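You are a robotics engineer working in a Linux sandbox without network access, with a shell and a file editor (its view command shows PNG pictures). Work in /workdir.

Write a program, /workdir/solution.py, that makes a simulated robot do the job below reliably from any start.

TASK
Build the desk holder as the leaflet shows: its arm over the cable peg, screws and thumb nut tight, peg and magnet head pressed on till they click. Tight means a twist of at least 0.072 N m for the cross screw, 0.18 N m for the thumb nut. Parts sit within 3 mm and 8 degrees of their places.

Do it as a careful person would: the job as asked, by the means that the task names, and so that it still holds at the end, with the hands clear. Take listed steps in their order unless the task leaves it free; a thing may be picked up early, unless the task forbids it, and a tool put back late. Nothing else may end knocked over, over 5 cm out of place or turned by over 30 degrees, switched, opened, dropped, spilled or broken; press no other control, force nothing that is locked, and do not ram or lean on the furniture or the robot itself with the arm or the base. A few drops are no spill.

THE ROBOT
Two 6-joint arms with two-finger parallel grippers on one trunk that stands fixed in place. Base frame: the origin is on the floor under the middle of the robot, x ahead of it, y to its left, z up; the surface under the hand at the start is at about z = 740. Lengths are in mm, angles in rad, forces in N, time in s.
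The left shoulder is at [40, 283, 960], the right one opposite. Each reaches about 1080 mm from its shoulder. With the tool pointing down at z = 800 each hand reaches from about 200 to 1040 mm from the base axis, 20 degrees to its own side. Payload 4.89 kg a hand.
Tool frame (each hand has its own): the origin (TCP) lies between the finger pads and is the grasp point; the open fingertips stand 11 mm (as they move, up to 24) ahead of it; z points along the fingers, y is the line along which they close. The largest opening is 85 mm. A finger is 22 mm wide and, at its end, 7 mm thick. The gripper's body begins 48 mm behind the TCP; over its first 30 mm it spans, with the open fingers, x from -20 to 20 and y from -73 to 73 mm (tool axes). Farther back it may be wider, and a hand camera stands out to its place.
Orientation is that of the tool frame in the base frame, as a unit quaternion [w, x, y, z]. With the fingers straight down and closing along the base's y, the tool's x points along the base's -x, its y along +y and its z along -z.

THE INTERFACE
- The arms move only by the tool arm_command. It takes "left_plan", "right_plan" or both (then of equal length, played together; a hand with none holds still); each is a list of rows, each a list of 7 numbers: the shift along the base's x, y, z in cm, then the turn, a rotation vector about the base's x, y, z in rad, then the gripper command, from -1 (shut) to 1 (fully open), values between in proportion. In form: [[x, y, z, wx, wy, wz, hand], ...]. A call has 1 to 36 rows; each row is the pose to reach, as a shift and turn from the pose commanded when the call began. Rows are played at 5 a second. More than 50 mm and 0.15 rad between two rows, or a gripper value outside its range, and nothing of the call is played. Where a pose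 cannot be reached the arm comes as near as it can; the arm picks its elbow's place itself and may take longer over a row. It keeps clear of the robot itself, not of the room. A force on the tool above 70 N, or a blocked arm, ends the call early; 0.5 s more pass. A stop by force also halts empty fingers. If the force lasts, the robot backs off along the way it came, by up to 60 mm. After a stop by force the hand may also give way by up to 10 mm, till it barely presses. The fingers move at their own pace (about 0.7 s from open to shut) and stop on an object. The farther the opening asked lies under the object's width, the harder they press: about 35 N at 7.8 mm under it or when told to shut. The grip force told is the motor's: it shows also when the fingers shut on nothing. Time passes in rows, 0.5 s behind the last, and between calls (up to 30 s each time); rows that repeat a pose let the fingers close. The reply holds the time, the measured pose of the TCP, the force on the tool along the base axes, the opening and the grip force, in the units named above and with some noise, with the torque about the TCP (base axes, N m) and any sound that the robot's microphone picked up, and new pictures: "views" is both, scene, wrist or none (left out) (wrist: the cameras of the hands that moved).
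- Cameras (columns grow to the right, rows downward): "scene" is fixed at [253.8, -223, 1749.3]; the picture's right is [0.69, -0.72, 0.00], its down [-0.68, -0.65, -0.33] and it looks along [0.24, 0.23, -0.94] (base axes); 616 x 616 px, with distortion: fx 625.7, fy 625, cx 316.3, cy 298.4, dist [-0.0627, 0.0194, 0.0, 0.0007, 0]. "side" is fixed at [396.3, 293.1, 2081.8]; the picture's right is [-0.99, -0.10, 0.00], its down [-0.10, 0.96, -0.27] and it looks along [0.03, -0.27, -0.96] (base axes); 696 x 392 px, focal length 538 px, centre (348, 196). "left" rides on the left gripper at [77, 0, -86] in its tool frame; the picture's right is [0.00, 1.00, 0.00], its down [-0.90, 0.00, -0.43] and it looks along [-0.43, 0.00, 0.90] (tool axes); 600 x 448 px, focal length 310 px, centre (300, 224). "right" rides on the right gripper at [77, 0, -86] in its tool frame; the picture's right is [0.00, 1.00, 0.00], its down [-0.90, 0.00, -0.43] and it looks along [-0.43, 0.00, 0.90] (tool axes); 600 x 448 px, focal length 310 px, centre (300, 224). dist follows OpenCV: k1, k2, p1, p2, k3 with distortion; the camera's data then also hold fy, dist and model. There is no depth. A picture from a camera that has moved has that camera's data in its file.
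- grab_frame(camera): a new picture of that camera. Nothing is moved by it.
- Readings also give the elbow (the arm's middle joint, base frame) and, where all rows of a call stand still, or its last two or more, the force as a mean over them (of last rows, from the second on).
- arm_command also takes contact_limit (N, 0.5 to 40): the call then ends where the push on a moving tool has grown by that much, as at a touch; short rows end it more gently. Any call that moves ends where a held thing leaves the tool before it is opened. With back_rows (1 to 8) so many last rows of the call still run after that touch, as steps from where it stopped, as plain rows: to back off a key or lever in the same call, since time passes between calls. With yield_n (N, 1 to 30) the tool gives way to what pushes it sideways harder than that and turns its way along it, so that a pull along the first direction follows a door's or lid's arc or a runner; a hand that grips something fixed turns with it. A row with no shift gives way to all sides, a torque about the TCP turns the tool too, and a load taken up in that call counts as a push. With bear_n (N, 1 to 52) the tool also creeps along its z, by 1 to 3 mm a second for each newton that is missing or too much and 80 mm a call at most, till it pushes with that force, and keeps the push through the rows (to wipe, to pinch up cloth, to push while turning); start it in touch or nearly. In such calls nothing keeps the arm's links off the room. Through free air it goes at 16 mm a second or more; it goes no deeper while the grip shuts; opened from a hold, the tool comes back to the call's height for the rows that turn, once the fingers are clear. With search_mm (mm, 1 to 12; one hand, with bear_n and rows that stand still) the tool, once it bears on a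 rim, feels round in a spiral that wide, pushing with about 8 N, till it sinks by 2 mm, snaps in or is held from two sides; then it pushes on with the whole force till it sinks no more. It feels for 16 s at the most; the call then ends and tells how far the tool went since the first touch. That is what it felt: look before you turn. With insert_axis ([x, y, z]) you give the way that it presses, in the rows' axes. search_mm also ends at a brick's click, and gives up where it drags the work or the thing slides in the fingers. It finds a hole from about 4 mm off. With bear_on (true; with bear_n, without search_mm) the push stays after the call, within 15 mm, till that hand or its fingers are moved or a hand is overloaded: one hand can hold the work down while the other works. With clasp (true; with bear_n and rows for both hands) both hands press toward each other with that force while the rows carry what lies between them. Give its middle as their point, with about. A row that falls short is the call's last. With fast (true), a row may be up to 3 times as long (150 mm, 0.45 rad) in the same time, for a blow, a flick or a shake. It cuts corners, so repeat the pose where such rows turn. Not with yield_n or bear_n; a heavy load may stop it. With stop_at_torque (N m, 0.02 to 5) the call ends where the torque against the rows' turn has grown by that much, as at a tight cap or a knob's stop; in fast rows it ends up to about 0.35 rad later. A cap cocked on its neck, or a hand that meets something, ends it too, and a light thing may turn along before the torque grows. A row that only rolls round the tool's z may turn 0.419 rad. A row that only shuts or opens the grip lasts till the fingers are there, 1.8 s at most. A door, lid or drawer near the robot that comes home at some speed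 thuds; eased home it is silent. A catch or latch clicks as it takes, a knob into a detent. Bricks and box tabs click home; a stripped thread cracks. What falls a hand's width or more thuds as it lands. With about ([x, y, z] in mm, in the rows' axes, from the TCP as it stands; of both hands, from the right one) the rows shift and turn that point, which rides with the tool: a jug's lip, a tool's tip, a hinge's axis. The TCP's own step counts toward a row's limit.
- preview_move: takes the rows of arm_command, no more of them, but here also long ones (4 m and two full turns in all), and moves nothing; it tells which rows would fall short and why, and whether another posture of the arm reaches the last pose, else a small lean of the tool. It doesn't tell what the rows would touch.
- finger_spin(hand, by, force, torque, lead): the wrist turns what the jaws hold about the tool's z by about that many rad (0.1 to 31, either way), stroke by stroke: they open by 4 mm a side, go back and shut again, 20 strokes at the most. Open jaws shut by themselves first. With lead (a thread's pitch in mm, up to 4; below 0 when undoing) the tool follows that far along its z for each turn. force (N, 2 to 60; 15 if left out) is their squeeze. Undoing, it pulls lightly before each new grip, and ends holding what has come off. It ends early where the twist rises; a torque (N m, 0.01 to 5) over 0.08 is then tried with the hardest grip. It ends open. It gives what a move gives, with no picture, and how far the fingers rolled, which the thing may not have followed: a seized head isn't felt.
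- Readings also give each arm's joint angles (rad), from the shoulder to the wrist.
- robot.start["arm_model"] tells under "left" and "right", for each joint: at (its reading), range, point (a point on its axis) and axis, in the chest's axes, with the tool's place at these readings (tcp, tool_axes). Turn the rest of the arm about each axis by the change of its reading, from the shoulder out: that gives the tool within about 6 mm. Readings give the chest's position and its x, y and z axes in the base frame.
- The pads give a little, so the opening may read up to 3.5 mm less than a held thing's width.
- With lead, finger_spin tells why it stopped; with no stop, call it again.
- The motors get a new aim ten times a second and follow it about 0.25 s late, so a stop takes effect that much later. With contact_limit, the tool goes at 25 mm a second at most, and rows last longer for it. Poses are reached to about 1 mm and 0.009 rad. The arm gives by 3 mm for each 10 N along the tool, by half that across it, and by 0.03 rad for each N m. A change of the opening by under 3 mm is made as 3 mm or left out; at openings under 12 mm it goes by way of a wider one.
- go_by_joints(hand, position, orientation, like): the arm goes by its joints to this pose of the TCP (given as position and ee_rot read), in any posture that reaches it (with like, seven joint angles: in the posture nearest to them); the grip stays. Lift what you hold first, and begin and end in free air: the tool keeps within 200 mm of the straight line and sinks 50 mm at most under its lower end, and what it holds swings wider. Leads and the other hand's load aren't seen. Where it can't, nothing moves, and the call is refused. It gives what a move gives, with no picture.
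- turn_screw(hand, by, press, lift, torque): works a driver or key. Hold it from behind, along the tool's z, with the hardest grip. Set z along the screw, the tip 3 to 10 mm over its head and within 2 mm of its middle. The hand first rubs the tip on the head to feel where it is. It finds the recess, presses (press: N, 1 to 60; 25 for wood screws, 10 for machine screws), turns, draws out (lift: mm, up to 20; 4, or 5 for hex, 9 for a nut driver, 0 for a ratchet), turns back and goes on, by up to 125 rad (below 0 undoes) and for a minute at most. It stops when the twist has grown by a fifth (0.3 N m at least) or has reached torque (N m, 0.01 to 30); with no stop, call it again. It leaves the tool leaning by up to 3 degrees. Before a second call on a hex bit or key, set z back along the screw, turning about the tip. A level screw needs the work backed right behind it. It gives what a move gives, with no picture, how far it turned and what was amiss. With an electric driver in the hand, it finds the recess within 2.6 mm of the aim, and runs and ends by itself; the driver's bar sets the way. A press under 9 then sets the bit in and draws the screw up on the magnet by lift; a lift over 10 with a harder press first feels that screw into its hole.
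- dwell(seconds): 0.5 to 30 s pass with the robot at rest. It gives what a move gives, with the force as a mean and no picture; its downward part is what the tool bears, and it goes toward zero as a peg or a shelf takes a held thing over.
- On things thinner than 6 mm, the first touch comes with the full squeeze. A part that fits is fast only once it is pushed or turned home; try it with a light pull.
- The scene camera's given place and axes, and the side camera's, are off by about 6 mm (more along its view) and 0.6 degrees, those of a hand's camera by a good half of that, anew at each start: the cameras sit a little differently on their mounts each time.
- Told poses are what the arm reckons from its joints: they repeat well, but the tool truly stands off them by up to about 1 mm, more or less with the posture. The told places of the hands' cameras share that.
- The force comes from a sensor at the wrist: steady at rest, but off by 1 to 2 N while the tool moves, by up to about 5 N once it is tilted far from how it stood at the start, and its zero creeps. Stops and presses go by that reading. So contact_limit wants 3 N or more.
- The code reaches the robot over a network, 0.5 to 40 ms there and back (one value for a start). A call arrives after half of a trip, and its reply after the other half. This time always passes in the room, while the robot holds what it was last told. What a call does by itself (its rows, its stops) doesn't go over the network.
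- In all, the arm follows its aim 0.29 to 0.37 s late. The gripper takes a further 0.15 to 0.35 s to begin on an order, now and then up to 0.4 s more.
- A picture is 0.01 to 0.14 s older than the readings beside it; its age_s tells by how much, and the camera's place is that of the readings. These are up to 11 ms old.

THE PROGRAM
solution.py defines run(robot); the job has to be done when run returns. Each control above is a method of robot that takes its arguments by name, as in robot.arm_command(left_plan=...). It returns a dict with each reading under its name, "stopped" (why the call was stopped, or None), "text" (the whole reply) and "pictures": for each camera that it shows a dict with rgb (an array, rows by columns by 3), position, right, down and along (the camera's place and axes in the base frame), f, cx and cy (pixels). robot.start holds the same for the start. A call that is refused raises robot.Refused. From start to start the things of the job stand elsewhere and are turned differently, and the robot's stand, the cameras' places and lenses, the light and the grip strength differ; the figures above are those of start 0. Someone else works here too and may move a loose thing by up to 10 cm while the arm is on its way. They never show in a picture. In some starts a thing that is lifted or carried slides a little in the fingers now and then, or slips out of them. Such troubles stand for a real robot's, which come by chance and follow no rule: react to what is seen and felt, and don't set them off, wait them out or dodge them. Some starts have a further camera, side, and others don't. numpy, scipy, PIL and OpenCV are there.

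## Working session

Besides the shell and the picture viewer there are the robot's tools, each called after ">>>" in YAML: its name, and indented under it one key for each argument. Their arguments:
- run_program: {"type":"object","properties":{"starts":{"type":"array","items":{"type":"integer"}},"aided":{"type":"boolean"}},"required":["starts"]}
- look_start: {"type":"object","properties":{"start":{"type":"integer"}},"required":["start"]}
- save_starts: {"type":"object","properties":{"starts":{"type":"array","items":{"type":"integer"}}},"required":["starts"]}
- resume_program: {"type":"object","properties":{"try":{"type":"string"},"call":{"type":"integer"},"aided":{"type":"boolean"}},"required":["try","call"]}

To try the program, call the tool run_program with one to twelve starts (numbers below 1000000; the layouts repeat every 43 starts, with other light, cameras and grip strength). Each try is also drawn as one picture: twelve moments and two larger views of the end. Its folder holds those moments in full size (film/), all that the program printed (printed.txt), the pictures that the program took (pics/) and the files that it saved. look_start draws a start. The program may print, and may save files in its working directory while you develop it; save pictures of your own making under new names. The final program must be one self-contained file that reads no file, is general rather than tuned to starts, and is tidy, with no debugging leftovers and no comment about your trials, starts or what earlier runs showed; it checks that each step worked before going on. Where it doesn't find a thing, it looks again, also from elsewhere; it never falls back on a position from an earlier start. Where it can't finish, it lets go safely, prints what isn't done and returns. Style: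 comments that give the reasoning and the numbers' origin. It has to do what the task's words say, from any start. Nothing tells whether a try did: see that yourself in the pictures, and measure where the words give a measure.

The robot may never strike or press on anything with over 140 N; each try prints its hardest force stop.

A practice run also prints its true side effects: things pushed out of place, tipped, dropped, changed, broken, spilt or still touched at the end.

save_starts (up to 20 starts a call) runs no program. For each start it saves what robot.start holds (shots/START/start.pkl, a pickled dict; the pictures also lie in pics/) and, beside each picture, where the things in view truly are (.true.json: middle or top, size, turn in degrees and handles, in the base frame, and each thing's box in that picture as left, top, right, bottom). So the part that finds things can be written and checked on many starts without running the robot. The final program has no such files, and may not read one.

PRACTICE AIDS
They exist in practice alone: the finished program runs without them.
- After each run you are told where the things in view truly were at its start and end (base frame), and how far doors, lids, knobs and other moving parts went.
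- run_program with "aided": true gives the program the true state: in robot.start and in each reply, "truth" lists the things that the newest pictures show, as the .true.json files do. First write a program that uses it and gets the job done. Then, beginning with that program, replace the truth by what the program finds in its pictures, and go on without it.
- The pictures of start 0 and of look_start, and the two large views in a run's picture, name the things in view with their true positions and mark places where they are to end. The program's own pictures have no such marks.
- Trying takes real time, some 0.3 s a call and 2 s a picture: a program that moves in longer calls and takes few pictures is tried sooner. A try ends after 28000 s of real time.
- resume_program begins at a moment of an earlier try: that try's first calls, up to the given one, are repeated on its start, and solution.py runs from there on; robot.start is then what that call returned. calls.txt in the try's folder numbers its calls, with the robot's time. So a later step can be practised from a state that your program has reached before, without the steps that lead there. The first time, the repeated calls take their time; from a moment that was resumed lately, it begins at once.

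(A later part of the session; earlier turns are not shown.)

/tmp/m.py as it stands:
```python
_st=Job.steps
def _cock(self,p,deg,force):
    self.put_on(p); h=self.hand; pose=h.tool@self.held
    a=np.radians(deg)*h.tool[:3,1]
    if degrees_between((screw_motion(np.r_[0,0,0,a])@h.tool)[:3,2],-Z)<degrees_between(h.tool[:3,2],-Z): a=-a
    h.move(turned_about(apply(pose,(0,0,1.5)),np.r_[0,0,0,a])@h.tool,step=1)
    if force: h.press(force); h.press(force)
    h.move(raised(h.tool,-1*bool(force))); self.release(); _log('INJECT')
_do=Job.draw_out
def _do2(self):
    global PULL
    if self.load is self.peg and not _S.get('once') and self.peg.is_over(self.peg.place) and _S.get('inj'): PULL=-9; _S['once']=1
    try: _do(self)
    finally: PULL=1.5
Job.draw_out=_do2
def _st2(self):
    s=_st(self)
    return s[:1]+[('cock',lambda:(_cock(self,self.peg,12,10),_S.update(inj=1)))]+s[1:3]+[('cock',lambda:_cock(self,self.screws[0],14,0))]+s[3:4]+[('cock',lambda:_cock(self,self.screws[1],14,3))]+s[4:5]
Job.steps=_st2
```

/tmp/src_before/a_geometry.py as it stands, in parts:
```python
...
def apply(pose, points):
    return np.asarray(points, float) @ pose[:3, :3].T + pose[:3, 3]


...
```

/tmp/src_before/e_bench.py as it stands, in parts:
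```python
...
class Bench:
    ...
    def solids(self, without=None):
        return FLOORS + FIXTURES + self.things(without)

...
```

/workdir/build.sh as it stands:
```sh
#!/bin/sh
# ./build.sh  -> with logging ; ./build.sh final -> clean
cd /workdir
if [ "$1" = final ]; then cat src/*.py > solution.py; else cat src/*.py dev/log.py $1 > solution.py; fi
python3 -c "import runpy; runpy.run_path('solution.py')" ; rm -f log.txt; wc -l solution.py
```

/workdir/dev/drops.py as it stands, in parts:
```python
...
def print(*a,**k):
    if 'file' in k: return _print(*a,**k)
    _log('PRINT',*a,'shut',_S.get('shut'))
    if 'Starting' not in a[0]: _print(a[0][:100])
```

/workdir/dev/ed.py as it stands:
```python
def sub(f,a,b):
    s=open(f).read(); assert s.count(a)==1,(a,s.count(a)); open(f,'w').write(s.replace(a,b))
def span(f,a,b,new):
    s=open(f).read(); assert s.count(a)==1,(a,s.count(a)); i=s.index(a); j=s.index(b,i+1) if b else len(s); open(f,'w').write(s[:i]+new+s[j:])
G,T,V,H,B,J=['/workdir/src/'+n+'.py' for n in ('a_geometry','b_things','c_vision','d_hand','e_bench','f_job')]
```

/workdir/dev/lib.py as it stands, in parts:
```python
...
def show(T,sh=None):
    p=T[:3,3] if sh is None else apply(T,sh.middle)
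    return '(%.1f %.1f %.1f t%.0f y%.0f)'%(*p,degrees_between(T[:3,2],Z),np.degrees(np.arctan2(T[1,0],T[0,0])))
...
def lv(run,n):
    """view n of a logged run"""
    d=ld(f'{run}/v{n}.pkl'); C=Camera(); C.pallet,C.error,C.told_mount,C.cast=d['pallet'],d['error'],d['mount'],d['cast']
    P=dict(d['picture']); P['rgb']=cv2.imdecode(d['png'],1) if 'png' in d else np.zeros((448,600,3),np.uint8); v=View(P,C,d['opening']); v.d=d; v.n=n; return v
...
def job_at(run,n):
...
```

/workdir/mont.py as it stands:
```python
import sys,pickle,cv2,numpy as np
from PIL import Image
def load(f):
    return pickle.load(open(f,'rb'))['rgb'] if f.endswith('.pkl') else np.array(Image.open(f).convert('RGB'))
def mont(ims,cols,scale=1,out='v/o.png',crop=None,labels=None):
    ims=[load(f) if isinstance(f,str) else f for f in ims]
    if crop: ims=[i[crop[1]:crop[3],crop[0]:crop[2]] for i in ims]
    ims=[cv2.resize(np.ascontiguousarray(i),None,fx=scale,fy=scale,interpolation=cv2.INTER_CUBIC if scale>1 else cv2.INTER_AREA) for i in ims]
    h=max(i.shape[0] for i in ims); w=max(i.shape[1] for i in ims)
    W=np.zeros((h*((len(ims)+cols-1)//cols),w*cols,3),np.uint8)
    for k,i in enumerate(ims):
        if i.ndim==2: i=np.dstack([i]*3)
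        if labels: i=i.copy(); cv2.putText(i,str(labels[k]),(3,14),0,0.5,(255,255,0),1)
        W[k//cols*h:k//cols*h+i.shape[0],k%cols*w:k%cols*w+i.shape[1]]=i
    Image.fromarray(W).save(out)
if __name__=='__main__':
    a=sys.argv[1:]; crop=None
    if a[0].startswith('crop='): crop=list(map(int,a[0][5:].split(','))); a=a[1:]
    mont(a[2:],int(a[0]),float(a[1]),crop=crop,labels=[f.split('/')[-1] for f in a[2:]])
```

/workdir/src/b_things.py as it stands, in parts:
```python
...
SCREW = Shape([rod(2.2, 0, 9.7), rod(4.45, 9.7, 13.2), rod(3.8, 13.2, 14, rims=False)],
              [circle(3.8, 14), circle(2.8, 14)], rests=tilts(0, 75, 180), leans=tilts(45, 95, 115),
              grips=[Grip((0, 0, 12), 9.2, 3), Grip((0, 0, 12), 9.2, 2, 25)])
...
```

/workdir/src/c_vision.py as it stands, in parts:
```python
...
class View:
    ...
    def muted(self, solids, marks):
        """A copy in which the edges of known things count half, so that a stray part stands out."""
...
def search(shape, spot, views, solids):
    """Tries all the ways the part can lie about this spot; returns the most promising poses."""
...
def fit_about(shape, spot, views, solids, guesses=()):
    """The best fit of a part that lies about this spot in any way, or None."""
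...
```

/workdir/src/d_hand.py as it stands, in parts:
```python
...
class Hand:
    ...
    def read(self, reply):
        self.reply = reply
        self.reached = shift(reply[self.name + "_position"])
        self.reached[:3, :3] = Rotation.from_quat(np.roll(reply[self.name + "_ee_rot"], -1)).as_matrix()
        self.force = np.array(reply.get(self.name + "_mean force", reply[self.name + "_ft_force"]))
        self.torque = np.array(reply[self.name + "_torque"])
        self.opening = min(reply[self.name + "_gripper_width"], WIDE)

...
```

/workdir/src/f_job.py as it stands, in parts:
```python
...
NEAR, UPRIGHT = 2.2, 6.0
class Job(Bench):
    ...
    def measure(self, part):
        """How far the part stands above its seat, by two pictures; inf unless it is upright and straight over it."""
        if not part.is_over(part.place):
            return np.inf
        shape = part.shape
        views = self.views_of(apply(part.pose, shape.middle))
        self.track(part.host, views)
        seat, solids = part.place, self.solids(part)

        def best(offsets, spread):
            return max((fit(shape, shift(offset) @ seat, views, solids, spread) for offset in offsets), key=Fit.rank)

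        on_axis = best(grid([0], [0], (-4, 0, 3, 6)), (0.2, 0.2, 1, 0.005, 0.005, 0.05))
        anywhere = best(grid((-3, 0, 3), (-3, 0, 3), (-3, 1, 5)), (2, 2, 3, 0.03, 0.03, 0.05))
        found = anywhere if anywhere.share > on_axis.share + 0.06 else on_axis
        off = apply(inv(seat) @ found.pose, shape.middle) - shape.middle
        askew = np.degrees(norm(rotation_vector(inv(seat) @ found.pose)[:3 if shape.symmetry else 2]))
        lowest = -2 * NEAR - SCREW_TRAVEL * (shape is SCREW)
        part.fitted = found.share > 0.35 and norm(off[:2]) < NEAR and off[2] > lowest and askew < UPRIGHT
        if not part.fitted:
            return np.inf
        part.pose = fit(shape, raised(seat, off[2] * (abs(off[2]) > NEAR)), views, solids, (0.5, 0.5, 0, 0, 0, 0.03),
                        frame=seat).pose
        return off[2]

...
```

```bash
cd /workdir && cat src/c_vision.py
```

```text
# ---------------------------------------------------------------- pictures

# Typical log(R/G) and log(B/G) of the materials.
HUES = {"mat": (-0.40, -0.04), "table": (-0.20, 0.14), "grey": (-0.05, 0.04), "blue": (-0.31, 0.45),
        "orange": (0.60, -0.22)}


class View:
    """A picture of a hand camera, with the means to compare it with the shapes."""

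    def __init__(self, picture, camera, opening):
        self.camera, self.opening = camera, opening
        self.rgb = picture["rgb"].astype(np.float32)
        self.told = shift(picture["position"])
        axes = np.array([picture["right"], picture["down"], picture["along"]]).T
        self.told[:3, :3] = Rotation.from_matrix(axes).as_matrix()
        self.focal = picture["f"]
        self.centre = np.array([picture["cx"], picture["cy"]]) - 0.5    # told from a pixel's corner
        soft = np.log(cv2.GaussianBlur(self.rgb, (0, 0), 1.2) + 4)
        self.light, self.hue = soft[..., 1], soft[..., ::2] - soft[..., 1:2]
        # The root evens out the grain between dark and bright places.
        root = cv2.GaussianBlur(np.sqrt(self.rgb + 8), (0, 0), 0.7)
        self.slope_x, self.slope_y = (cv2.Scharr(root, -1, a, 1 - a) for a in (1, 0))
        self.grain = max(2.5 * np.median(norm(np.dstack([self.slope_x, self.slope_y]), axis=2)), 3.0)
        self.weight = np.ones_like(self.light)      # how much an edge counts at each pixel
        self._edge_maps, self._colour_maps = None, {}
        self.place()

    def place(self):
        """Works out where the picture was taken, by the camera's present calibration."""
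        self.pose = inv(self.camera.pallet) @ self.told @ self.camera.error
        self.eye = self.pose[:3, 3]
        self.tool = inv(self.camera.pallet) @ self.told @ inv(self.camera.told_mount)
        self.hand = [solid.at(self.tool) for solid, _ in gripper(self.opening)[4:]]

    def project(self, points):
        seen = (np.asarray(points, float) - self.eye) @ self.pose[:3, :3]
        return self.centre + self.focal * seen[..., :2] / np.maximum(seen[..., 2:], 1)

    def shows(self, points, solids=(), grow=0.0):
        pixels = self.project(points)
        inside = (pixels > 3).all(1) & (pixels < np.array(self.light.shape[::-1]) - 4).all(1)
        return inside & ~hidden(self.hand, points, self.eye, 0.8) & ~hidden(solids, points, self.eye, grow)

    @staticmethod
    def sample(image, pixels):
        """The image's values at a two-dimensional array of pixels."""
        return cv2.remap(image, pixels.astype(np.float32), None, cv2.INTER_LINEAR)

    def from_above(self, image, xs, ys, z):
        return self.sample(image, self.project(grid(xs, ys, [z]).reshape(len(xs), len(ys), 3)))

    def colour_map(self, colour):
        """For each pixel the chance that it has this colour.  The mat serves as the grey card."""
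        maps = self._colour_maps
        if not maps:
            hue = self.hue - self.camera.cast
            odds = {name: np.exp(-np.minimum(norm(hue - np.float32(typical), axis=2) / 0.03, 60))
                    for name, typical in HUES.items()}
            total = sum(odds.values())
            maps.update({name: value / total for name, value in odds.items()})
            on_mat = maps["mat"] > 0.5
            light = self.light - np.median(self.light[on_mat] if on_mat.any() else self.light)
            maps["light"] = maps["grey"] * np.clip(1 + 3 * light, 0, 1)
            maps["dark"] = np.maximum(maps["grey"] * np.clip(0.7 - 3 * light, 0, 1), np.clip(-3 - 5 * light, 0, 1))
        return maps[colour]

    def muted(self, solids, marks):
        """A copy in which the edges of known things count half, so that a stray part stands out."""
        known = np.zeros(self.light.shape, np.uint8)
        for samples, busy in [(marks, False)] + [(s.edges(self.eye), s.is_round or s in PRINT) for s in solids]:
            ends = np.int32(np.rint(self.project(samples[:, None, :3] + samples[:, None, 3:] * [[-0.5], [0.5]])))
            cv2.polylines(known, ends, False, 1)
            if busy and len(ends):      # print and the gleam on round things have edges all over
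                cv2.fillConvexPoly(known, cv2.convexHull(ends.reshape(-1, 2)), 1)
        muted = copy.copy(self)
        muted.weight = 1 - np.float32(0.5) * cv2.dilate(known, np.ones((5, 5)))
        muted._edge_maps = self.edge_maps * muted.weight
        return muted

    def edge_strength(self, slope_x, slope_y, normal_x, normal_y):
        """Contrast across an edge with this normal, in units of the grain; nothing if it runs another way."""
        across = ((slope_x * normal_x + slope_y * normal_y) ** 2).sum(-1)
        along = ((slope_x * normal_y - slope_y * normal_x) ** 2).sum(-1)
        return np.sqrt(np.maximum(across - 3 * along, 0)) / self.grain

    @property
    def edge_maps(self):
        """For each of eight directions, how near each pixel is to an edge of that direction (0 to 1)."""
        if self._edge_maps is None:
            maps = []
            for angle in np.arange(8) * np.pi / 8:
                x, y = float(np.cos(angle)), float(np.sin(angle))
                strength = self.edge_strength(self.slope_x, self.slope_y, x, y)
                beside = [np.roll(strength, (round(side * y), round(side * x)), (0, 1)) for side in (-1, 1)]
                ridge = ((strength >= np.maximum(*beside)) * saturate(strength)).astype(np.float32)
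                maps.append(np.max([ridge, 0.8 * cv2.dilate(ridge, np.ones((3, 3))),
                                    0.4 * cv2.dilate(ridge, np.ones((5, 5)))], axis=0))
            self._edge_maps = np.array(maps)
        return self._edge_maps

    def outline(self, shape, pose, solids=()):
        """The shape's visible edge samples: points, pixels, normals and lengths in the picture."""
        points, pieces = shape.edges(pose, self.eye)
        shown = self.shows(points, solids, -0.5)
        points, pieces = points[shown], pieces[shown]
        pixels = self.project(points)
        runs = self.project(points + pieces / 2) - self.project(points - pieces / 2)
        return points, pixels, unit(runs)[:, ::-1] * (1, -1), norm(runs, axis=1)

    def nearest_edges(self, pixels, normals, reach):
        """For each sample the offset, along its normal, of the best edge within reach, and its quality."""
        offsets = np.arange(-np.ceil(reach) - 1, np.ceil(reach) + 1.1, 0.5)
        spots = pixels[:, None] + offsets[:, None] * normals[:, None]
        strength = self.edge_strength(self.sample(self.slope_x, spots), self.sample(self.slope_y, spots),
                                      normals[:, None, :1], normals[:, None, 1:])
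        before, here, after = strength[:, :-4], strength[:, 2:-2], strength[:, 4:]
        is_peak = (here >= strength[:, 1:-3]) & (here >= strength[:, 3:-1])
        quality = is_peak * saturate(here) * self.sample(self.weight, spots[:, 2:-2])
        best = np.arange(len(pixels)), (quality * here ** 0.25 * np.exp(-(offsets[2:-2] / reach) ** 2)).argmax(1)
        fine = 0.5 * (after - before)[best] / np.maximum((2 * here - before - after)[best], 1e-6)
        return offsets[2:-2][best[1]] + np.clip(fine, -0.5, 0.5), quality[best]


def saturate(strength):
    return strength ** 2 / (1 + strength ** 2)


class Camera:
    """A hand camera's calibration: its error on the mount, and the pallet's pose as this arm reckons it.

    The told place is off by several mm, far more than the parts' play.  The labels on the mat, seen with the
    hand turned different ways, tell that error from the pallet's pose.
    """

    def __init__(self):
        self.pallet = self.first_guess = shift(0, 0, 740 - TABLE_Z)
        self.error = self.told_mount = np.eye(4)
        self.cast = np.zeros(2, np.float32)
        self.unknowns = np.zeros(12)
        self.mounts, self.casts, self.sightings = [], [], []

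    def take(self, picture, tool_in_base, opening):
        view = View(picture, self, opening)
        self.mounts.append(inv(tool_in_base) @ view.told)
        self.told_mount = np.mean(self.mounts, axis=0)
        view.place()
        return view

    def find_pallet(self, view):
        """Matches the green of the mat, with its holes, in a view from high up.  Tells whether it is there."""
        xs, ys = (view.eye[k] + np.arange(-700, 700, 2.5) for k in (0, 1))
        green = -view.hue.sum(2)
        seen = view.shows(grid(xs, ys, [0]), view.hand, 3).reshape(len(xs), len(ys))
        plan = view.from_above(green, xs, ys, 0)
        plan = (np.clip((plan - np.percentile(plan[seen], (30, 93)).mean()) * 8, -1, 1) * seen).astype(np.float32)
        span = np.arange(-400, 401, 2.5)
        points = grid(span, span, [0])
        off_mat = distances([PALLET], points)
        pattern = np.select([distances(PRINT, points) <= 0, distances(NEST, points) <= 0, off_mat <= 0,
                             off_mat < 30], [-6, -2, 1, -1])
        pattern = pattern.reshape(len(span), -1).astype(np.float32)
        matches = []
        for yaw in range(-30, 31):
            spin = cv2.getRotationMatrix2D((len(span) // 2, len(span) // 2), yaw, 1)
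            match = cv2.matchTemplate(plan, cv2.warpAffine(pattern, spin, pattern.shape), cv2.TM_CCORR)
            _, value, _, (column, row) = cv2.minMaxLoc(match)
            matches.append((value / np.abs(pattern).sum(), xs[row] + 400, ys[column] + 400, yaw))
        value, x, y, yaw = max(matches)
        if value > 0.35:
            self.pallet = self.first_guess = self.pallet @ shift(x, y, 0) @ turn(Z, yaw)
        return value > 0.35

    def learn(self, view):
        """Adds the labels in this view to the calibration; returns their number."""
        view.place()
        found = [(label, point) for label in LABELS if (point := self.find_label(view, label)) is not None]
        for label, point in found:
            ray = apply(inv(view.pose), point)
            self.sightings.append((inv(view.told), (label[0], label[1], LABEL_Z, 1), ray[:2] / ray[2]))
        spots = grid(range(-140, 141, 20), range(-290, 291, 20), [0])
        spots = spots[view.shows(spots, FIXTURES + PRINT, 4)]
        if len(spots) > 100:
            self.casts.append(np.median(view.sample(view.hue, view.project(spots)[None])[0], axis=0) - HUES["mat"])
            self.cast = np.median(self.casts, axis=0).astype(np.float32)
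        if found:
            self.adjust(view.focal)
        view.place()
        return len(found)

    @staticmethod
    def find_label(view, label):
        """Where the label's middle seems to lie on the mat, or None if it isn't seen whole."""
        x, y, width = label
        if not view.shows(grid((x - 9, x + 9), (y - width / 2 - 3, y + width / 2 + 3), [0])).all():
            return None
        step = 0.25
        xs, ys = x + np.arange(-28, 28, step), y + np.arange(-width / 2 - 23, width / 2 + 23, step)
        red = view.from_above(view.rgb[..., 0], xs, ys, LABEL_Z)
        mat, paper = np.percentile(red, (45, 98.7))
        mask = cv2.morphologyEx(np.uint8(red > (mat + paper) / 2), cv2.MORPH_CLOSE, np.ones((11, 11)))
        for contour in cv2.findContours(mask, cv2.RETR_EXTERNAL, cv2.CHAIN_APPROX_NONE)[0]:
            hull = np.float32(cv2.convexHull(contour) * step)
            short, long = sorted(cv2.minAreaRect(hull)[1])
            area, sum_x, sum_y = map(cv2.moments(hull).get, ("m00", "m01", "m10"))
            blur = short - LABEL_HEIGHT     # blur makes a label longer by as much as it makes it wider
            if -1.5 < blur < 3 and abs(long - blur - width) < 1 + 0.02 * width and area > 0.9 * short * long:
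                middle = np.array([xs[0] + sum_x / area, ys[0] + sum_y / area, LABEL_Z])
                if norm(middle[:2] - (x, y)) < 20:      # farther out it may be a larger thing, cut off
                    return middle
        return None

    def adjust(self, focal):
        to_camera, points, rays = (np.array(column) for column in zip(*self.sightings))
        # What is known beforehand: the mount to some mm, the bench's height to a mm, and that it is level.
        spread = np.array([4, 4, 8, 0.007, 0.007, 0.007, 20, 20, 1, 0.002, 0.002, 0.05])

        def misfit(unknowns):
            in_base = points @ (self.first_guess @ screw_motion(unknowns[6:])).T
            seen = np.einsum("nij,nj->ni", to_camera, in_base) @ inv(screw_motion(unknowns[:6])).T
            pixels = focal * (seen[:, :2] / seen[:, 2:3] - rays).ravel() / 0.25
            return np.r_[pixels / (1 + (pixels / 2) ** 2) ** 0.25, unknowns / spread]

        self.unknowns = least_squares(misfit, self.unknowns, x_scale=spread).x
        self.error = screw_motion(self.unknowns[:6])
        self.pallet = self.first_guess @ screw_motion(self.unknowns[6:])


# ---------------------------------------------------------------- finding things in pictures

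@dataclass
class Fit:
    pose: np.ndarray
    share: float        # of the visible outline that lies on edges in the pictures
    merit: float        # for comparing fits in the same pictures
    length: float       # of the visible outline, in pixels
    weakest: float      # the share among the edges that run one way, for the way in which it is least

    def rank(self):
        return self.merit


FREE = (10, 10, 10, 0.3, 0.3, 0.3)
COMPASS = circle(1, 0)[:6, :2]


def fit(shape, guess, views, solids=(), spread=FREE, reach=4.0, frame=None):
    """Moves the shape from the guess till its outline lies on the edges in the views; the solids may hide it.

    spread says how far the guess may be off along and about the axes of the frame (the pallet's axes at the
    shape's middle if left out), reach how far in pixels.
    """
    middle = apply(guess, shape.middle)
    frame = shift(middle) if frame is None else frame
    near = [solid for solid in solids
            if any(solid.entry(view.eye, middle[None], norm(shape.size) / 2)[0] < 1 for view in views)]
    basis = np.kron(np.eye(2), frame[:3, :3]) * spread
    change = np.zeros(6)
    for width in np.r_[np.geomspace(reach, 1.5, 6), 1.5, 1.5]:
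        motion = basis @ change
        pose = turned_about(frame[:3, 3], motion) @ guess
        normal_matrix, pull = np.eye(6), -change
        matched, total = np.zeros((2, 1 + len(COMPASS)))
        for view in views:
            points, pixels, normals, lengths = view.outline(shape, pose, near)
            if not len(points):
                continue
            blur = max(1, shape.slop * view.focal / norm(middle - view.eye))
            offsets, quality = view.nearest_edges(pixels, normals, width * blur)
            slopes = np.stack([((view.project(points + 0.1 * axis) - pixels) * normals).sum(1) / 0.1
                               for axis in np.eye(3)], 1)
            jacobian = np.c_[slopes, np.cross(points - frame[:3, 3] - motion[:3], slopes)] @ basis
            weights = quality * np.minimum(lengths, 6) / (blur ** 2 + (2.5 * offsets / width) ** 2) / 3
            normal_matrix = normal_matrix + jacobian.T @ (jacobian * weights[:, None])
            pull = pull + jacobian.T @ (weights * offsets)
            kinds = np.c_[np.ones(len(points)), (unit(slopes[:, :2]) @ COMPASS.T) ** 4]     # all; by direction
            matched += (lengths * quality * np.exp(-(offsets / blur / 1.2) ** 2)) @ kinds
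            total += lengths @ kinds
        change = change + np.linalg.solve(normal_matrix, pull)
    shares = matched / (total + 10)
    # A quarter of any outline meets some edge by chance.
    return Fit(pose, shares[0], matched[0] - 0.25 * total[0], total[0], shares.min())


def ground_height(solids, points):
    """The height of whatever a part could lie on at these places."""
    above = np.c_[points[:, :2], np.full(len(points), 30.0)]
    fall = np.min([solid.entry(above, above - 50 * Z) for solid in solids], axis=0)
    return np.maximum(30 - 50 * np.maximum(fall, 0), TABLE_Z)


def likely_spots(shape, views, things, count=5):
    """The likeliest places for a part: patches of its colour that the known things don't account for.

    On the nest, which is grey like most of the parts, edges count instead; the views are to be muted.
    """
    step = 3
    xs, ys = np.arange(-200, 330, step), np.arange(-390, 480, step)
    points = grid(xs, ys, [0])
    ground = ground_height(FLOORS + NEST, points)
    points[:, 2] = ground + (4 if shape.colour == "light" else 10)
    is_grey = shape.colour in ("light", "dark")
    votes, seen = np.zeros(len(points)), np.zeros(len(points))
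    for view in views:
        shown, beyond = view.shows(points), view.eye + (points - view.eye) * 1.2
        shown[shown] = ~hidden(things + RESTS + (PRINT + RIM) * is_grey, beyond[shown], view.eye, 1.5)
        colour, edges = (view.sample(image, view.project(points).reshape(len(xs), -1, 2)).ravel()
                         for image in (view.colour_map(shape.colour), view.edge_maps.max(0) ** 4))
        votes += shown * np.where(hidden(NEST * is_grey, beyond, view.eye, 1.5), edges, colour)
        seen += shown
    plan = (votes / (seen + 0.5)).reshape(len(xs), -1)
    plan[:, ys < -335] *= 0.35      # the grey floor shows through the bench's clear edge strip
    # Streaks longer than the part are edges of the bench, the pallet or the leaflet.
    half, wide = int(shape.size.max() + 10) // step, cv2.dilate(plan, np.ones((3, 3)))
    for end in circle(half, 0)[:, :2]:
        streak = np.zeros((2 * half + 1,) * 2, np.uint8)
        cv2.polylines(streak, np.int32(np.rint([[half - end, half + end]])), False, 1)
        plan = np.where(cv2.morphologyEx(wide, cv2.MORPH_OPEN, streak) > 0.6 * plan, 0, plan)
    blur = max(np.median(shape.size) / 2.5, 3) / step
    plan = cv2.GaussianBlur(plan, (0, 0), blur) - 0.8 * cv2.GaussianBlur(plan, (0, 0), 3 * blur)
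    spots = []
    while len(spots) < count and plan.max() > 0.01:
        spots.append(points[plan.argmax()])
        plan[(norm(points - spots[-1], axis=1) < np.median(shape.size) / 2 + 12).reshape(plan.shape)] = 0
    return spots


def search(shape, spot, views, solids):
    """Tries all the ways the part can lie about this spot; returns the most promising poses."""
    radius = norm(shape.size) / 2
    span = np.linspace(-24, 24, 21) if radius > 41 else np.linspace(-12, 12, 15)
    around = spot + grid(np.linspace(-radius, radius, 9), np.linspace(-radius, radius, 9), [0])
    heights = ground_height(solids, around)
    offsets = grid(span, span, [z for z in (TABLE_Z, 0, 8, 14, 20) if (np.abs(heights - z) < 2.5).any()] or [0])
    guesses = []
    kept = 6 if shape is SCREW else 2       # a screw is too small for its outline to tell its heading well
    for count, rest in [(kept, rest) for rest in shape.rests] + [(2, lean) for lean in shape.leans]:
        period = shape.symmetry if abs(rest[2, 2]) > 0.999 else 360
        tried = []
        for yaw in np.arange(0, max(period, 1), 400 / radius if radius > 41 else 20):
            pose = turn(Z, yaw) @ rest
            pose = shift(*(spot - apply(pose, shape.showy))[:2], -apply(pose, shape.skin)[:, 2].min()) @ pose
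            merits = sum(template_merits(view, shape, pose, offsets) for view in views)
            tried.append((merits.max(), shift(offsets[merits.argmax()]) @ pose))
        guesses += sorted(tried, key=lambda guess: -guess[0])[:count]
    return [pose for _, pose in sorted(guesses, key=lambda guess: -guess[0])[:14]]


def best_fit(shape, guesses, views, solids):
    """The best of these guesses that has the part's colour and neither floats nor sinks into anything."""
    fits = [fit(shape, guess, views, solids) for guess in guesses]
    fits += [settled(shape, pose, views, solids) for pose in guesses + [max(fits, key=Fit.rank).pose]]
    exact = [solid for solid in solids if solid not in ROOM]
    for found in sorted(filter(None, fits), key=Fit.rank, reverse=True):
        gap = distances(exact, apply(found.pose, shape.skin)).min()
        apart = distances(exact, apply(found.pose, [shape.balance]))[0] > 0
        all_round = found.weakest > 0.35 * found.share      # not merely strung along a straight edge of the bench
        if abs(gap) < 3 and apart and all_round and colour_share(shape, found.pose, views) > 0.15:
            return found
    return None


def settled(shape, pose, views, solids):
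    """The fit of the part lying on its support in the rest that is near this pose; None if there is no such rest."""
    ups = [pose[:3, :3] @ (rest @ spin)[2, :3] for rest in shape.rests for spin in shape.spins]
    up, middle = max(ups, key=lambda up: up[2]), apply(pose, shape.middle)
    if degrees_between(up, Z) > 14:
        return None
    pose = raised(shift(middle) @ swing(up, Z) @ shift(-middle) @ pose, 1.5)
    skin = apply(pose, shape.skin)
    feet = skin[skin[:, 2] < skin[:, 2].min() + 0.3]
    found = fit(shape, raised(pose, -distances(solids, feet).min()), views, solids, (3, 3, 0, 0, 0, 0.2))
    # With less freedom it meets fewer edges by chance, and it is the likelier pose.
    return replace(found, merit=found.merit + 0.15 * found.share * found.length)


def fit_about(shape, spot, views, solids, guesses=()):
    """The best fit of a part that lies about this spot in any way, or None."""
    found = best_fit(shape, [*guesses, *search(shape, spot, views[:3], solids)], views, solids)
    steps = np.diag([1 + norm(shape.size) / 40] * 3 + [0.05 + 4 / norm(shape.size)] * 3)
    for _ in range(2):
        if found and found.share > 0.22:
            guesses = [found.pose, shape.flipped(found.pose)]
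            if found.share < 0.6:       # the outline may have caught on the wrong edges
                middle = apply(found.pose, shape.middle)
                guesses += [turned_about(middle, step) @ found.pose for step in (*steps, *-steps)]
            found = best_fit(shape, guesses, views, solids)
    return found


def template_merits(view, shape, pose, offsets):
    """How well the shape's outline meets the view's edges, for each of these shifts of the pose."""
    _, pixels, normals, lengths = view.outline(shape, pose)
    middle = apply(pose, shape.middle)
    moved = pixels[:, None] + (view.project(middle + offsets) - view.project(middle))
    maps = view.edge_maps
    columns, rows = (np.clip(np.rint(moved[..., k]).astype(int), 0, maps.shape[2 - k] - 1) for k in (0, 1))
    directions = np.rint(np.arctan2(normals[:, 1], normals[:, 0]) * 8 / np.pi).astype(int) % 8
    return lengths @ (maps[directions[:, None], rows, columns] - 0.3)


def colour_share(shape, pose, views):
    points = apply(pose, shape.skin)
    if shape.colour == "light":     # the sides of bare metal mirror the mat, so only what faces up counts
        points = points[distances(shape.at(pose), points + Z) > 0.6]
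    points = 0.8 * points + 0.2 * points.mean(0)
    return np.mean([view.sample(view.colour_map(shape.colour), view.project(points)[None]).mean() for view in views])


def bare_mouth(pose, views):
    """The share that shows of a tube's mouth which a screw with this pose would hide.  The two look alike."""
    return max((fit(MOUTH, shift(mouth), views, (), (0.2, 0.2, 0, 0, 0, 0)).share
                for mouth in TUBES if norm(apply(pose, SCREW.middle) - mouth) < 9), default=0)


def find_tip(view, tip):
    """How far along the tool's x the driver's tip truly is from this point, or None if it doesn't show.

    The shaft mirrors what lies behind it, only darker, so the tip is where a dark stripe ends.
    """
    step, run = 0.25, 16
    offsets = np.arange(-14, 14, step)
    points = tip + grid(offsets, (-6.5, -5.5, -0.7, 0, 0.7, 5.5, 6.5), [0]) @ view.tool[:3, :3].T
    light = np.log(view.sample(view.rgb, view.project(points).reshape(len(offsets), -1, 2)).mean(2) + 4)
    beside = np.minimum(light[:, :2].mean(1), light[:, 5:].mean(1))
    stripe = 1 - np.exp(light[:, 2:5].mean(1) - beside)
    fall = np.correlate(stripe, np.r_[np.ones(run), -np.ones(run)] / run)
    return offsets[fall.argmax() + run] if fall.max() > 0.1 else None


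def find_leaflet(views):
    """The leaflet as a solid, from its lower edge: the first wide white band behind the pallet.  Or None."""
    xs, ys = np.arange(120, 340, 2.0), np.arange(-330, 365, 4.0)
    points = grid(xs, ys, [TABLE_Z])
    seen = np.array([view.shows(points).reshape(len(xs), -1) for view in views])
    light = np.array([view.from_above(view.colour_map("light"), xs, ys, TABLE_Z) for view in views])
    white = (light * seen).sum(0) / (seen.sum(0) + 0.1)
    white = cv2.morphologyEx(white, cv2.MORPH_OPEN, np.ones((4, 1)))
    rise = np.clip((white[3:] - white[:-3]) * seen.any(0)[:-3], 0, 1)
    best = (0,)
    for yaw, x in itertools.product(np.arange(-25, 25, 0.5), range(166, 300, 2)):
        rows = np.rint((x - np.tan(np.radians(yaw)) * ys - xs[0] - 3) / 2).astype(int)
        edge = rise[np.clip(rows, 0, len(rise) - 1), np.arange(len(ys))]
        cover = np.convolve(edge, np.ones(105) / 105, "same")       # 105 steps are its width
        y = ys[cover > cover.max() - 0.02].mean()
        best = max(best, (cover.max(), x - np.tan(np.radians(yaw)) * y, y, yaw))
    return LEAFLET.at(shift(best[1], best[2], TABLE_Z) @ turn(Z, best[3])) if best[0] > 0.3 else None
```

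```bash
cd /workdir && cat > /tmp/t.py <<'E'
exec(open('/workdir/dev/lib.py').read())
import re
cases=[]
for f in sorted(glob.glob('runs/03[2-9]_*/log.txt')+glob.glob('runs/04*/log.txt')):
    for l in open(f):
        m=re.search(r'measure \[screw\] -> (\S+) \[fit\(\S+ (\S+) .*?s([\d.]+) m(\d+).*?s([\d.]+) m(\d+)\] v(\d+)',l)
        if m and max(float(m[3]),float(m[5]))<0.5: cases.append((f[:-8],int(m[7]),float(m[2]),m[1],m[3],m[4],m[5],m[6]))
print(len(cases))
for r,n,y,*rest in cases:
    j,v=job_at(r,n); vs=[lv(r,n-1),v]; p=j.screws[0 if y>0 else 1]
    t=time.time()
    f=fit_about(SCREW,apply(p.place,SCREW.showy),j.muted(vs,p),j.solids(p))
    g=fit_about(SCREW,apply(p.place,SCREW.showy),vs,j.solids(p))
    print(r[5:],n,rest,f and (show(f.pose,SCREW),round(f.share,2),int(f.merit)),g and (show(g.pose,SCREW),round(g.share,2),int(g.merit)),'%.1f'%(time.time()-t))
E
python3 /tmp/t.py
```

```text
20
033_start32 62 ['-0.13', '0.46', '70', '0.48', '75'] ('(66.2 32.1 17.7 t75 y-115)', np.float64(0.28), 26) ('(66.0 32.2 17.9 t75 y-115)', np.float64(0.42), 79) 3.5
036_start61 64 ['-4.02', '0.47', '71', '0.48', '72'] ('(65.2 30.6 17.9 t38 y100)', np.float64(0.33), 28) ('(65.2 30.6 18.0 t39 y102)', np.float64(0.45), 66) 2.3
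036_start61 66 ['-3.35', '0.48', '72', '0.49', '76'] ('(63.0 -26.4 17.9 t75 y-75)', np.float64(0.3), 31) ('(66.6 -27.1 17.9 t75 y-81)', np.float64(0.39), 64) 3.3
036_start62 75 ['-3.60', '0.45', '66', '0.45', '64'] ('(67.6 30.2 17.9 t75 y-163)', np.float64(0.25), 14) ('(67.4 30.2 17.9 t75 y-165)', np.float64(0.35), 48) 3.3
036_start62 77 ['-2.64', '0.44', '60', '0.43', '50'] ('(64.0 -29.9 17.6 t35 y-103)', np.float64(0.33), 28) ('(64.0 -29.8 17.8 t34 y-130)', np.float64(0.48), 81) 2.3
036_start65 80 ['-4.14', '0.45', '65', '0.46', '67'] ('(63.6 -30.3 17.8 t34 y-120)', np.float64(0.32), 26) ('(64.0 -30.3 17.8 t35 y-148)', np.float64(0.47), 74) 2.4
036_start67 58 ['-4.56', '0.43', '51', '0.46', '59'] ('(64.9 -29.1 21.0 t180 y-180)', np.float64(0.29), 26) ('(65.0 -29.3 16.5 t39 y-139)', np.float64(0.47), 76) 2.9
039_start77 51 ['-3.55', '0.48', '40', '0.49', '43'] ('(64.3 29.0 16.2 t37 y101)', np.float64(0.46), 42) ('(63.9 30.2 17.6 t37 y102)', np.float64(0.59), 72) 2.3
039_start80 57 ['-2.05', '0.41', '53', '0.43', '56'] ('(64.7 -30.4 17.6 t35 y-139)', np.float64(0.32), 26) ('(64.6 -30.3 17.6 t35 y-97)', np.float64(0.44), 69) 2.4
039_start82 79 ['-5.03', '0.48', '60', '0.46', '53'] ('(64.3 -29.3 16.2 t40 y-120)', np.float64(0.31), 20) ('(64.4 -29.4 15.8 t39 y-120)', np.float64(0.45), 67) 2.6
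041_start57 34 ['-0.19', '0.47', '70', '0.46', '67'] ('(63.5 32.0 18.5 t19 y1)', np.float64(0.32), 24) ('(65.2 29.6 17.6 t13 y157)', np.float64(0.42), 57) 2.8
041_start57 40 ['1.08', '0.43', '53', '0.49', '71'] ('(66.0 -26.3 15.2 t32 y-104)', np.float64(0.35), 29) ('(67.1 -27.9 15.3 t31 y-176)', np.float64(0.52), 78) 2.6
041_start57 42 ['-0.35', '0.46', '67', '0.48', '75'] ('(65.6 29.1 15.2 t7 y102)', np.float64(0.38), 43) ('(65.3 26.0 16.3 t51 y87)', np.float64(0.42), 53) 3.1
041_start57 55 ['-3.68', '0.46', '66', '0.47', '70'] ('(67.7 34.9 20.0 t106 y67)', np.float64(0.32), 27) ('(63.8 26.6 17.9 t75 y111)', np.float64(0.35), 57) 3.5
041_start57 57 ['-3.86', '0.48', '71', '0.48', '71'] ('(65.4 -28.6 21.0 t180 y-163)', np.float64(0.25), 13) ('(65.4 -28.6 21.0 t180 y-163)', np.float64(0.42), 67) 3.6
041_start78 79 ['-3.85', '0.47', '70', '0.49', '79'] ('(65.1 -29.7 16.7 t39 y-89)', np.float64(0.29), 16) ('(63.8 -29.6 14.6 t0 y180)', np.float64(0.44), 81) 2.9
042_start92 34 ['-0.35', '0.46', '71', '0.48', '74'] ('(62.4 27.4 21.7 t142 y-151)', np.float64(0.37), 37) ('(63.9 29.1 18.0 t23 y120)', np.float64(0.46), 71) 2.6
042_start92 57 ['-4.51', '0.41', '44', '0.40', '50'] ('(63.2 -30.4 18.0 t149 y-124)', np.float64(0.35), 26) ('(63.9 -30.1 16.7 t34 y-121)', np.float64(0.44), 68) 2.3
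043_start87 43 ['-5.25', '0.34', '28', '0.43', '42'] ('(62.3 -30.0 17.9 t75 y142)', np.float64(0.46), 80) ('(62.2 -30.1 17.9 t75 y142)', np.float64(0.55), 113) 3.3
043_start95 45 ['-0.18', '0.41', '50', '0.43', '58'] ('(65.0 29.5 16.0 t0 y143)', np.float64(0.35), 49) ('(65.4 30.3 17.9 t75 y85)', np.float64(0.38), 60) 3.1
```

```bash
cd /workdir && cat > /tmp/t.py <<'E'
exec(open('/workdir/dev/lib.py').read())
import re
cases=[]
for f in sorted(glob.glob('runs/03[2-9]_*/log.txt')+glob.glob('runs/04*/log.txt')):
    for l in open(f):
        m=re.search(r'measure \[screw\] -> (\S+) \[fit\(\S+ (\S+) .*?s([\d.]+) m(\d+).*?s([\d.]+) m(\d+)\] v(\d+)',l)
        if m: cases.append((f[:-8],int(m[7]),float(m[2]),m[1],int(m[6]) if float(m[5])>float(m[3])+.06 else int(m[4])))
R=[]
for r,n,y,h,mer in cases[int(sys.argv[1])::2]:
    j,v=job_at(r,n); vs=[lv(r,n-1),v]; p=j.screws[0 if y>0 else 1]
    f=fit_about(SCREW,apply(p.place,SCREW.showy),j.muted(vs,p),j.solids(p))
    if f: R.append((round(f.merit/mer,2),int(f.merit-mer),r[5:],n,h,mer,show(f.pose,SCREW),round(float(f.share),2)))
for x in sorted(R)[-7:]: print(*x)
E
(OMP_NUM_THREADS=1 python3 /tmp/t.py 0 > /tmp/a0 & OMP_NUM_THREADS=1 python3 /tmp/t.py 1 > /tmp/a1; wait; cat /tmp/a0 /tmp/a1)
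```

```text
0.92 -3 033_start34 89 1.67 49 (62.9 32.1 21.0 t0 y1) 0.41
0.94 -3 042_start87 51 -4.07 54 (64.8 29.4 15.8 t37 y101) 0.5
0.98 0 041_start78 40 0.13 41 (61.9 33.6 21.0 t0 y-0) 0.4
1.0 0 033_start33 88 -0.28 51 (62.6 33.4 21.0 t0 y-0) 0.43
1.03 1 036_start65 47 0.24 54 (63.0 32.5 21.0 t0 y0) 0.46
1.07 3 042_start89 30 0.65 57 (62.7 32.3 21.0 t0 y0) 0.48
1.92 38 043_start87 43 -5.25 42 (62.3 -30.0 17.9 t75 y142) 0.46
0.99 0 043_start95 45 -0.18 50 (65.0 29.5 16.0 t0 y143) 0.35
1.05 2 039_start77 51 -3.55 40 (64.3 29.0 16.2 t37 y101) 0.46
1.07 3 036_start60 52 -4.73 46 (60.5 35.9 21.0 t0 y-0) 0.42
1.08 4 036_start58 51 -4.30 50 (63.9 31.2 18.4 t34 y120) 0.51
1.13 5 033_start32 125 -0.03 44 (62.9 -32.4 21.0 t0 y-16) 0.43
1.14 6 034_start51 95 0.53 48 (63.0 33.2 21.0 t0 y0) 0.46
1.28 11 034_start45 86 0.42 39 (62.7 -33.3 21.0 t0 y17) 0.44
```

```bash
cd /workdir && cat > /tmp/e.py <<'E'
exec(open('/workdir/dev/ed.py').read())
sub(J,'''and off[2] > lowest and askew < UPRIGHT
''','''and off[2] > lowest and askew < UPRIGHT
        if part.fitted and shape is SCREW:      # one that has fallen across its hole looks much like one in it
            fallen = fit_about(shape, apply(seat, shape.showy), self.muted(views, part), solids)
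            part.fitted = not fallen or fallen.merit < found.merit + 20
''')
E
python3 /tmp/e.py && ./build.sh /tmp/m.py && cat src/d_hand.py
```

```text
2150 solution.py
# ---------------------------------------------------------------- one arm

DOWN = turn(Y, 180)     # the tool pointing down, its camera toward the robot
WIDE = 85.0
GIVE = 0.42             # mm for each N that the tool bears down with, as measured from its commanded pose
LEANS = sorted({side * lean for side in (-1, 1) for lean in (0, 6, 12, 18, 25, *range(35, 160, 10))})


def attitude(tool):
    """Splits the tool's orientation into a spin about the vertical and a lean (a rotation vector)."""
    lean = swing(-Z, tool[:3, 2])
    rest = lean.T @ tool @ DOWN
    return np.r_[rotation_vector(lean)[:2], np.arctan2(rest[1, 0], rest[0, 0])]


def from_attitude(position, lean_and_spin):
    return screw_motion(np.r_[position, lean_and_spin[:2], 0]) @ turn(Z, np.degrees(lean_and_spin[2])) @ DOWN


@dataclass
class Posture:
    """How the arm stands for a pose of the tool."""
    spin: float         # the tool's turn about the vertical, counted the way the last joint gets there
    strain: float       # 0 when at ease, inf when out of reach
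    links: np.ndarray   # points along wrist and forearm


class Hand:
    """Moves one arm and reads its sensors."""

    def __init__(self, robot, name):
        self.robot, self.name = robot, name
        self.shoulder = np.add(robot.start["arm_model"][name]["point"][0], robot.start["chest position"])
        self.side = np.sign(self.shoulder[1])
        self.camera = Camera()
        self.read(robot.start)
        self.aim = self.reached     # the pose last commanded, in the base frame; rows count from it
        self.jaw = min(self.opening, WIDE)

    def read(self, reply):
        self.reply = reply
        self.reached = shift(reply[self.name + "_position"])
        self.reached[:3, :3] = Rotation.from_quat(np.roll(reply[self.name + "_ee_rot"], -1)).as_matrix()
        self.force = np.array(reply.get(self.name + "_mean force", reply[self.name + "_ft_force"]))
        self.torque = np.array(reply[self.name + "_torque"])
        self.opening = min(reply[self.name + "_gripper_width"], WIDE)

    @property
    def tool(self):
        return inv(self.camera.pallet) @ self.reached

    @property
    def commanded(self):
        return inv(self.camera.pallet) @ self.aim

    @property
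    def parking(self):
        """Out to its own side, over the boxes and under the shelf."""
        return inv(self.camera.pallet) @ shift(450, 640 * self.side, 1120) @ DOWN

    def posture(self, tool):
        """Solves the arm (elbow up); the link lengths are those of arm_model."""
        shoulder = apply(inv(self.camera.pallet), self.shoulder)
        wrist = apply(tool, (0, 0, -242))
        x, y, _ = wrist - shoulder
        heading = np.arctan2(y, x) + self.side * np.arcsin(min(134 / np.hypot(x, y), 1))
        across = np.array([-np.sin(heading), np.cos(heading), 0])
        inward = unit(np.cross(across, tool[:3, 2]))
        roll = np.arctan2(inward @ tool[:3, 1], inward @ tool[:3, 0])
        knuckle = wrist + 100 * inward
        forearm = knuckle + 127 * self.side * across
        span, along = norm(forearm - shoulder), unit(forearm - shoulder)
        ahead = (span ** 2 + 425 ** 2 - 392 ** 2) / (2 * span)
        elbow = shoulder + ahead * along + np.sqrt(max(425 ** 2 - ahead ** 2, 0)) * np.cross(along, across)
        links = np.vstack([np.linspace(wrist, knuckle, 4), np.linspace(knuckle, forearm, 4),
                           np.linspace(forearm, elbow, 10)])
        gap = self.gap_to_robot(links, apply(tool, [(0, 0, -160), (0, 0, -80), (50, 0, -100)]))
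        strain = max(abs(roll) - 1.2, 0) * 2 + max(380 - np.hypot(x, y), 330 - span, span - 720, 120 - 2 * gap, 0) / 5
        if abs(roll) > 2.9 or not 160 < span < 795 or abs(across @ tool[:3, 2]) > 0.9 or gap < 0:
            strain = np.inf
        return Posture(heading + roll, strain, links)

    def gap_to_robot(self, links, body):
        """How far these points in the arm's links and the gripper's body keep from where preview_move begins to
        refuse them: near the other arm's shoulder, the arm's own one, and the plate that carries both."""
        x, y, z = apply(self.camera.pallet, np.vstack([links, body])).T
        other = norm([x - 150 + 0.2 * np.maximum(z - 960, 0), y + 333 * self.side, np.minimum(z - 960, 0)], axis=0)
        own = norm(apply(self.camera.pallet, body[0]) - self.shoulder)
        plate = np.hypot(np.maximum(x - 141, 0), np.maximum(z - 786, 0))
        return min(other.min() - 145, own - 230, plate.min() - 97)

    def way(self, start, end, step=45.0, angle=0.11):
        """Poses along the straight line to the end, turning the way round that the last joint can follow."""
        first, change = attitude(start), attitude(end) - attitude(start)
        by_joints = self.posture(end).spin - self.posture(start).spin
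        change[2] = by_joints + wrap(change[2] - by_joints)
        run = end[:3, 3] - start[:3, 3]
        count = int(max(norm(run) / step, (norm(change[:2]) + abs(change[2])) / angle)) + 1
        return [from_attitude(start[:3, 3] + share * run, first + share * change)
                for share in np.arange(1, count + 1) / count]

    def rows(self, poses):
        rows, last = [], np.zeros(3)
        for pose in poses:
            pose = self.camera.pallet @ pose
            short = rotation_vector(pose @ inv(self.aim))
            last = min((short, short - 2 * np.pi * unit(short)), key=lambda vector: norm(vector - last))
            rows.append([*(pose[:3, 3] - self.aim[:3, 3]) / 10, *last, 2 * self.jaw / WIDE - 1])
        return np.array(rows).tolist()

    def reaches(self, stops):
        """Whether the arm gets to each of these poses in turn without meeting the robot or a joint's end."""
        poses = [pose for a, b in zip([self.tool] + stops, stops) for pose in self.way(a, b, 1000, 1.5)]
        try:
            return "fall short" not in self.robot.preview_move(**{self.name + "_plan": self.rows(poses)})["text"]
        except self.robot.Refused:
            return False

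    def play(self, poses, **options):
        """Plays the poses as rows; returns why that was stopped, or None."""
        while poses:
            # A call ends before it has turned half way round, where rotation vectors become ambiguous.
            turns = [norm(row[3:6]) for row in self.rows(poses[:36])]
            count = next((k for k, angle in enumerate(turns) if angle > 2.5), len(turns))
            self.read(self.robot.arm_command(**{self.name + "_plan": self.rows(poses[:count])}, **options))
            self.aim, poses = self.camera.pallet @ poses[count - 1], poses[count:]
            # After a stop or a row out of reach the robot counts on from where the tool is; after a press,
            # from as much deeper as the arm gave.
            short = "out of reach" in self.reply["text"] or norm((self.aim - self.reached)[:3, 3]) > 12
            if self.reply["stopped"] or "bear_n" in options or short:
                self.aim = raised(self.reached, -GIVE * np.clip(self.force[2], 0, options.get("bear_n", 0)))
            if self.reply["stopped"]:
                return self.reply["stopped"]
            if poses and short:
                return "out of reach"
        return None

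    def move(self, *stops, step=45.0, **options):
        """Goes in straight lines through these poses, with a short halt at each."""
        angle = 0.25 if options.get("fast") else 0.11
        starts = [self.commanded, *stops]
        return self.play([pose for a, b in zip(starts, stops) for pose in self.way(a, b, step, angle) + [b]], **options)

    def trim(self, turning):
        """Takes some of the servos' steady error out of the next move.

        They make no turn under 0.009 rad, so the orientation is only trimmed for a move that turns anyway.
        """
        error = np.r_[(self.reached - self.aim)[:3, 3], turning * rotation_vector(self.reached @ inv(self.aim))]
        self.aim = turned_about(self.aim[:3, 3], 0.4 * error) @ self.aim

    def home_in(self, target, height, point, **options):
        """Comes down to the target from this height, so that this point of the tool frame arrives exactly."""
        self.trim(turning=False)
        if stop := self.move(raised(target, height / 2), step=5, **options):
            return stop
        self.trim(turning=False)
        return self.move(shift((target - self.tool)[:3, :3] @ point) @ target, step=5, **options)

    def stay(self, rows, **options):
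        return self.play([self.commanded] * rows, **options)

    def press(self, force, rows=6, **options):
        """Bears straight down with this force, however the tool leans."""
        if degrees_between(self.tool[:3, 2], -Z) > 3:
            options["insert_axis"] = [0, 0, -1]
        return self.stay(rows, bear_n=force, **options)

    def set_jaw(self, opening):
        self.jaw = opening
        self.stay(3)

    def skill(self, name, **arguments):
        """Runs one of the robot's own routines; returns why it stopped, or None."""
        self.read(getattr(self.robot, name)(hand=self.name, **arguments))
        self.aim = self.reached
        return self.reply["stopped"]

    def feel(self):
        """The upward force on the resting tool and the torque about the vertical, as means."""
        readings = []
        for _ in range(3):
            self.read(self.robot.dwell(seconds=0.5))
            readings.append((self.force[2], self.torque[2]))
        return np.mean(readings, axis=0)

    def look(self):
        picture = self.robot.grab_frame(camera=self.name)["pictures"][self.name]
        return self.camera.take(picture, self.reached, self.opening)
```

>>> run_program:
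  starts: [87]
  aided: true

```text
start 87: the program ran to its end; ended at 409 s after 284 calls; force stops 0; side effects: none; picture: runs/044_start87/film.png
truly, at the start (base frame, mm): flanged column middle [463.0, 187.0, 815.0], turned 180.0 degrees; foot cover middle [318.0, -3.0, 759.0], turned 156.0 degrees; holder arm middle [510.0, -160.0, 773.0], turned -90.0 degrees; nylon washer middle [395.0, -160.0, 762.0], turned -90.0 degrees; cross screw middle [415.0, 140.0, 771.0], turned -90.0 degrees; cross screw middle [415.0, 90.0, 771.0], turned -90.0 degrees; thumb nut middle [338.0, -248.0, 759.0], turned -107.0 degrees; magnet head middle [520.0, -323.0, 761.0], turned 34.0 degrees; cable peg middle [475.0, 52.0, 764.0], turned -130.0 degrees; cross screwdriver middle [453.0, 228.0, 854.0], turned 81.0 degrees; desk holder leaflet middle [731.0, -81.0, 873.0], turned -92.0 degrees; green-sealed box middle [548.0, 435.0, 807.0], turned -90.0 degrees; red-sealed box middle [606.0, 433.0, 807.0], turned -90.0 degrees; blue-sealed box middle [664.0, 435.0, 807.0], turned -90.0 degrees; orange-sealed box middle [722.0, 433.0, 807.0], turned -90.0 degrees; ribbed foam stand middle [635.0, 435.0, 757.0], turned -90.0 degrees
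truly, at the end (base frame, mm): flanged column middle [500.0, -31.0, 824.0], turned 90.0 degrees; foot cover middle [318.0, -3.0, 759.0], turned 155.0 degrees; holder arm middle [510.0, -160.0, 773.0], turned -90.0 degrees; nylon washer middle [395.0, -160.0, 762.0], turned -90.0 degrees; thumb nut middle [338.0, -248.0, 759.0], turned -107.0 degrees; magnet head middle [520.0, -323.0, 761.0], turned 33.0 degrees; cable peg middle [447.0, -30.0, 766.0], turned -130.0 degrees; green-sealed box middle [548.0, 435.0, 807.0], turned -90.0 degrees; red-sealed box middle [606.0, 433.0, 807.0], turned -90.0 degrees; export carton back wall middle [660.0, 685.0, 751.0], turned to 178.0 degrees (shut 90.0, open 0.0); export carton right wall middle [660.0, 655.0, 744.0], turned to 2.0 degrees (shut 90.0, open 0.0); blue-sealed box middle [664.0, 435.0, 807.0], turned -90.0 degrees
truly, parts that move: export carton back bottom flap turns from 90 (shut) to 0 (open) degrees: 0 at the start, 0 to 0 on the way, 0 at the end; export carton right bottom flap turns from 90 (shut) to 0 (open) degrees: -0 at the start, -0 to -0 on the way, -0 at the end; export carton back wall turns from 90 (shut) to 0 (open) degrees: 178 at the start, 178 to 178 on the way, 178 at the end; export carton right wall turns from 90 (shut) to 0 (open) degrees: 2 at the start, 2 to 2 on the way, 2 at the end
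Starting over with pressing in the cable peg: the cable peg has already caught in its seat
The desk holder is built.
```

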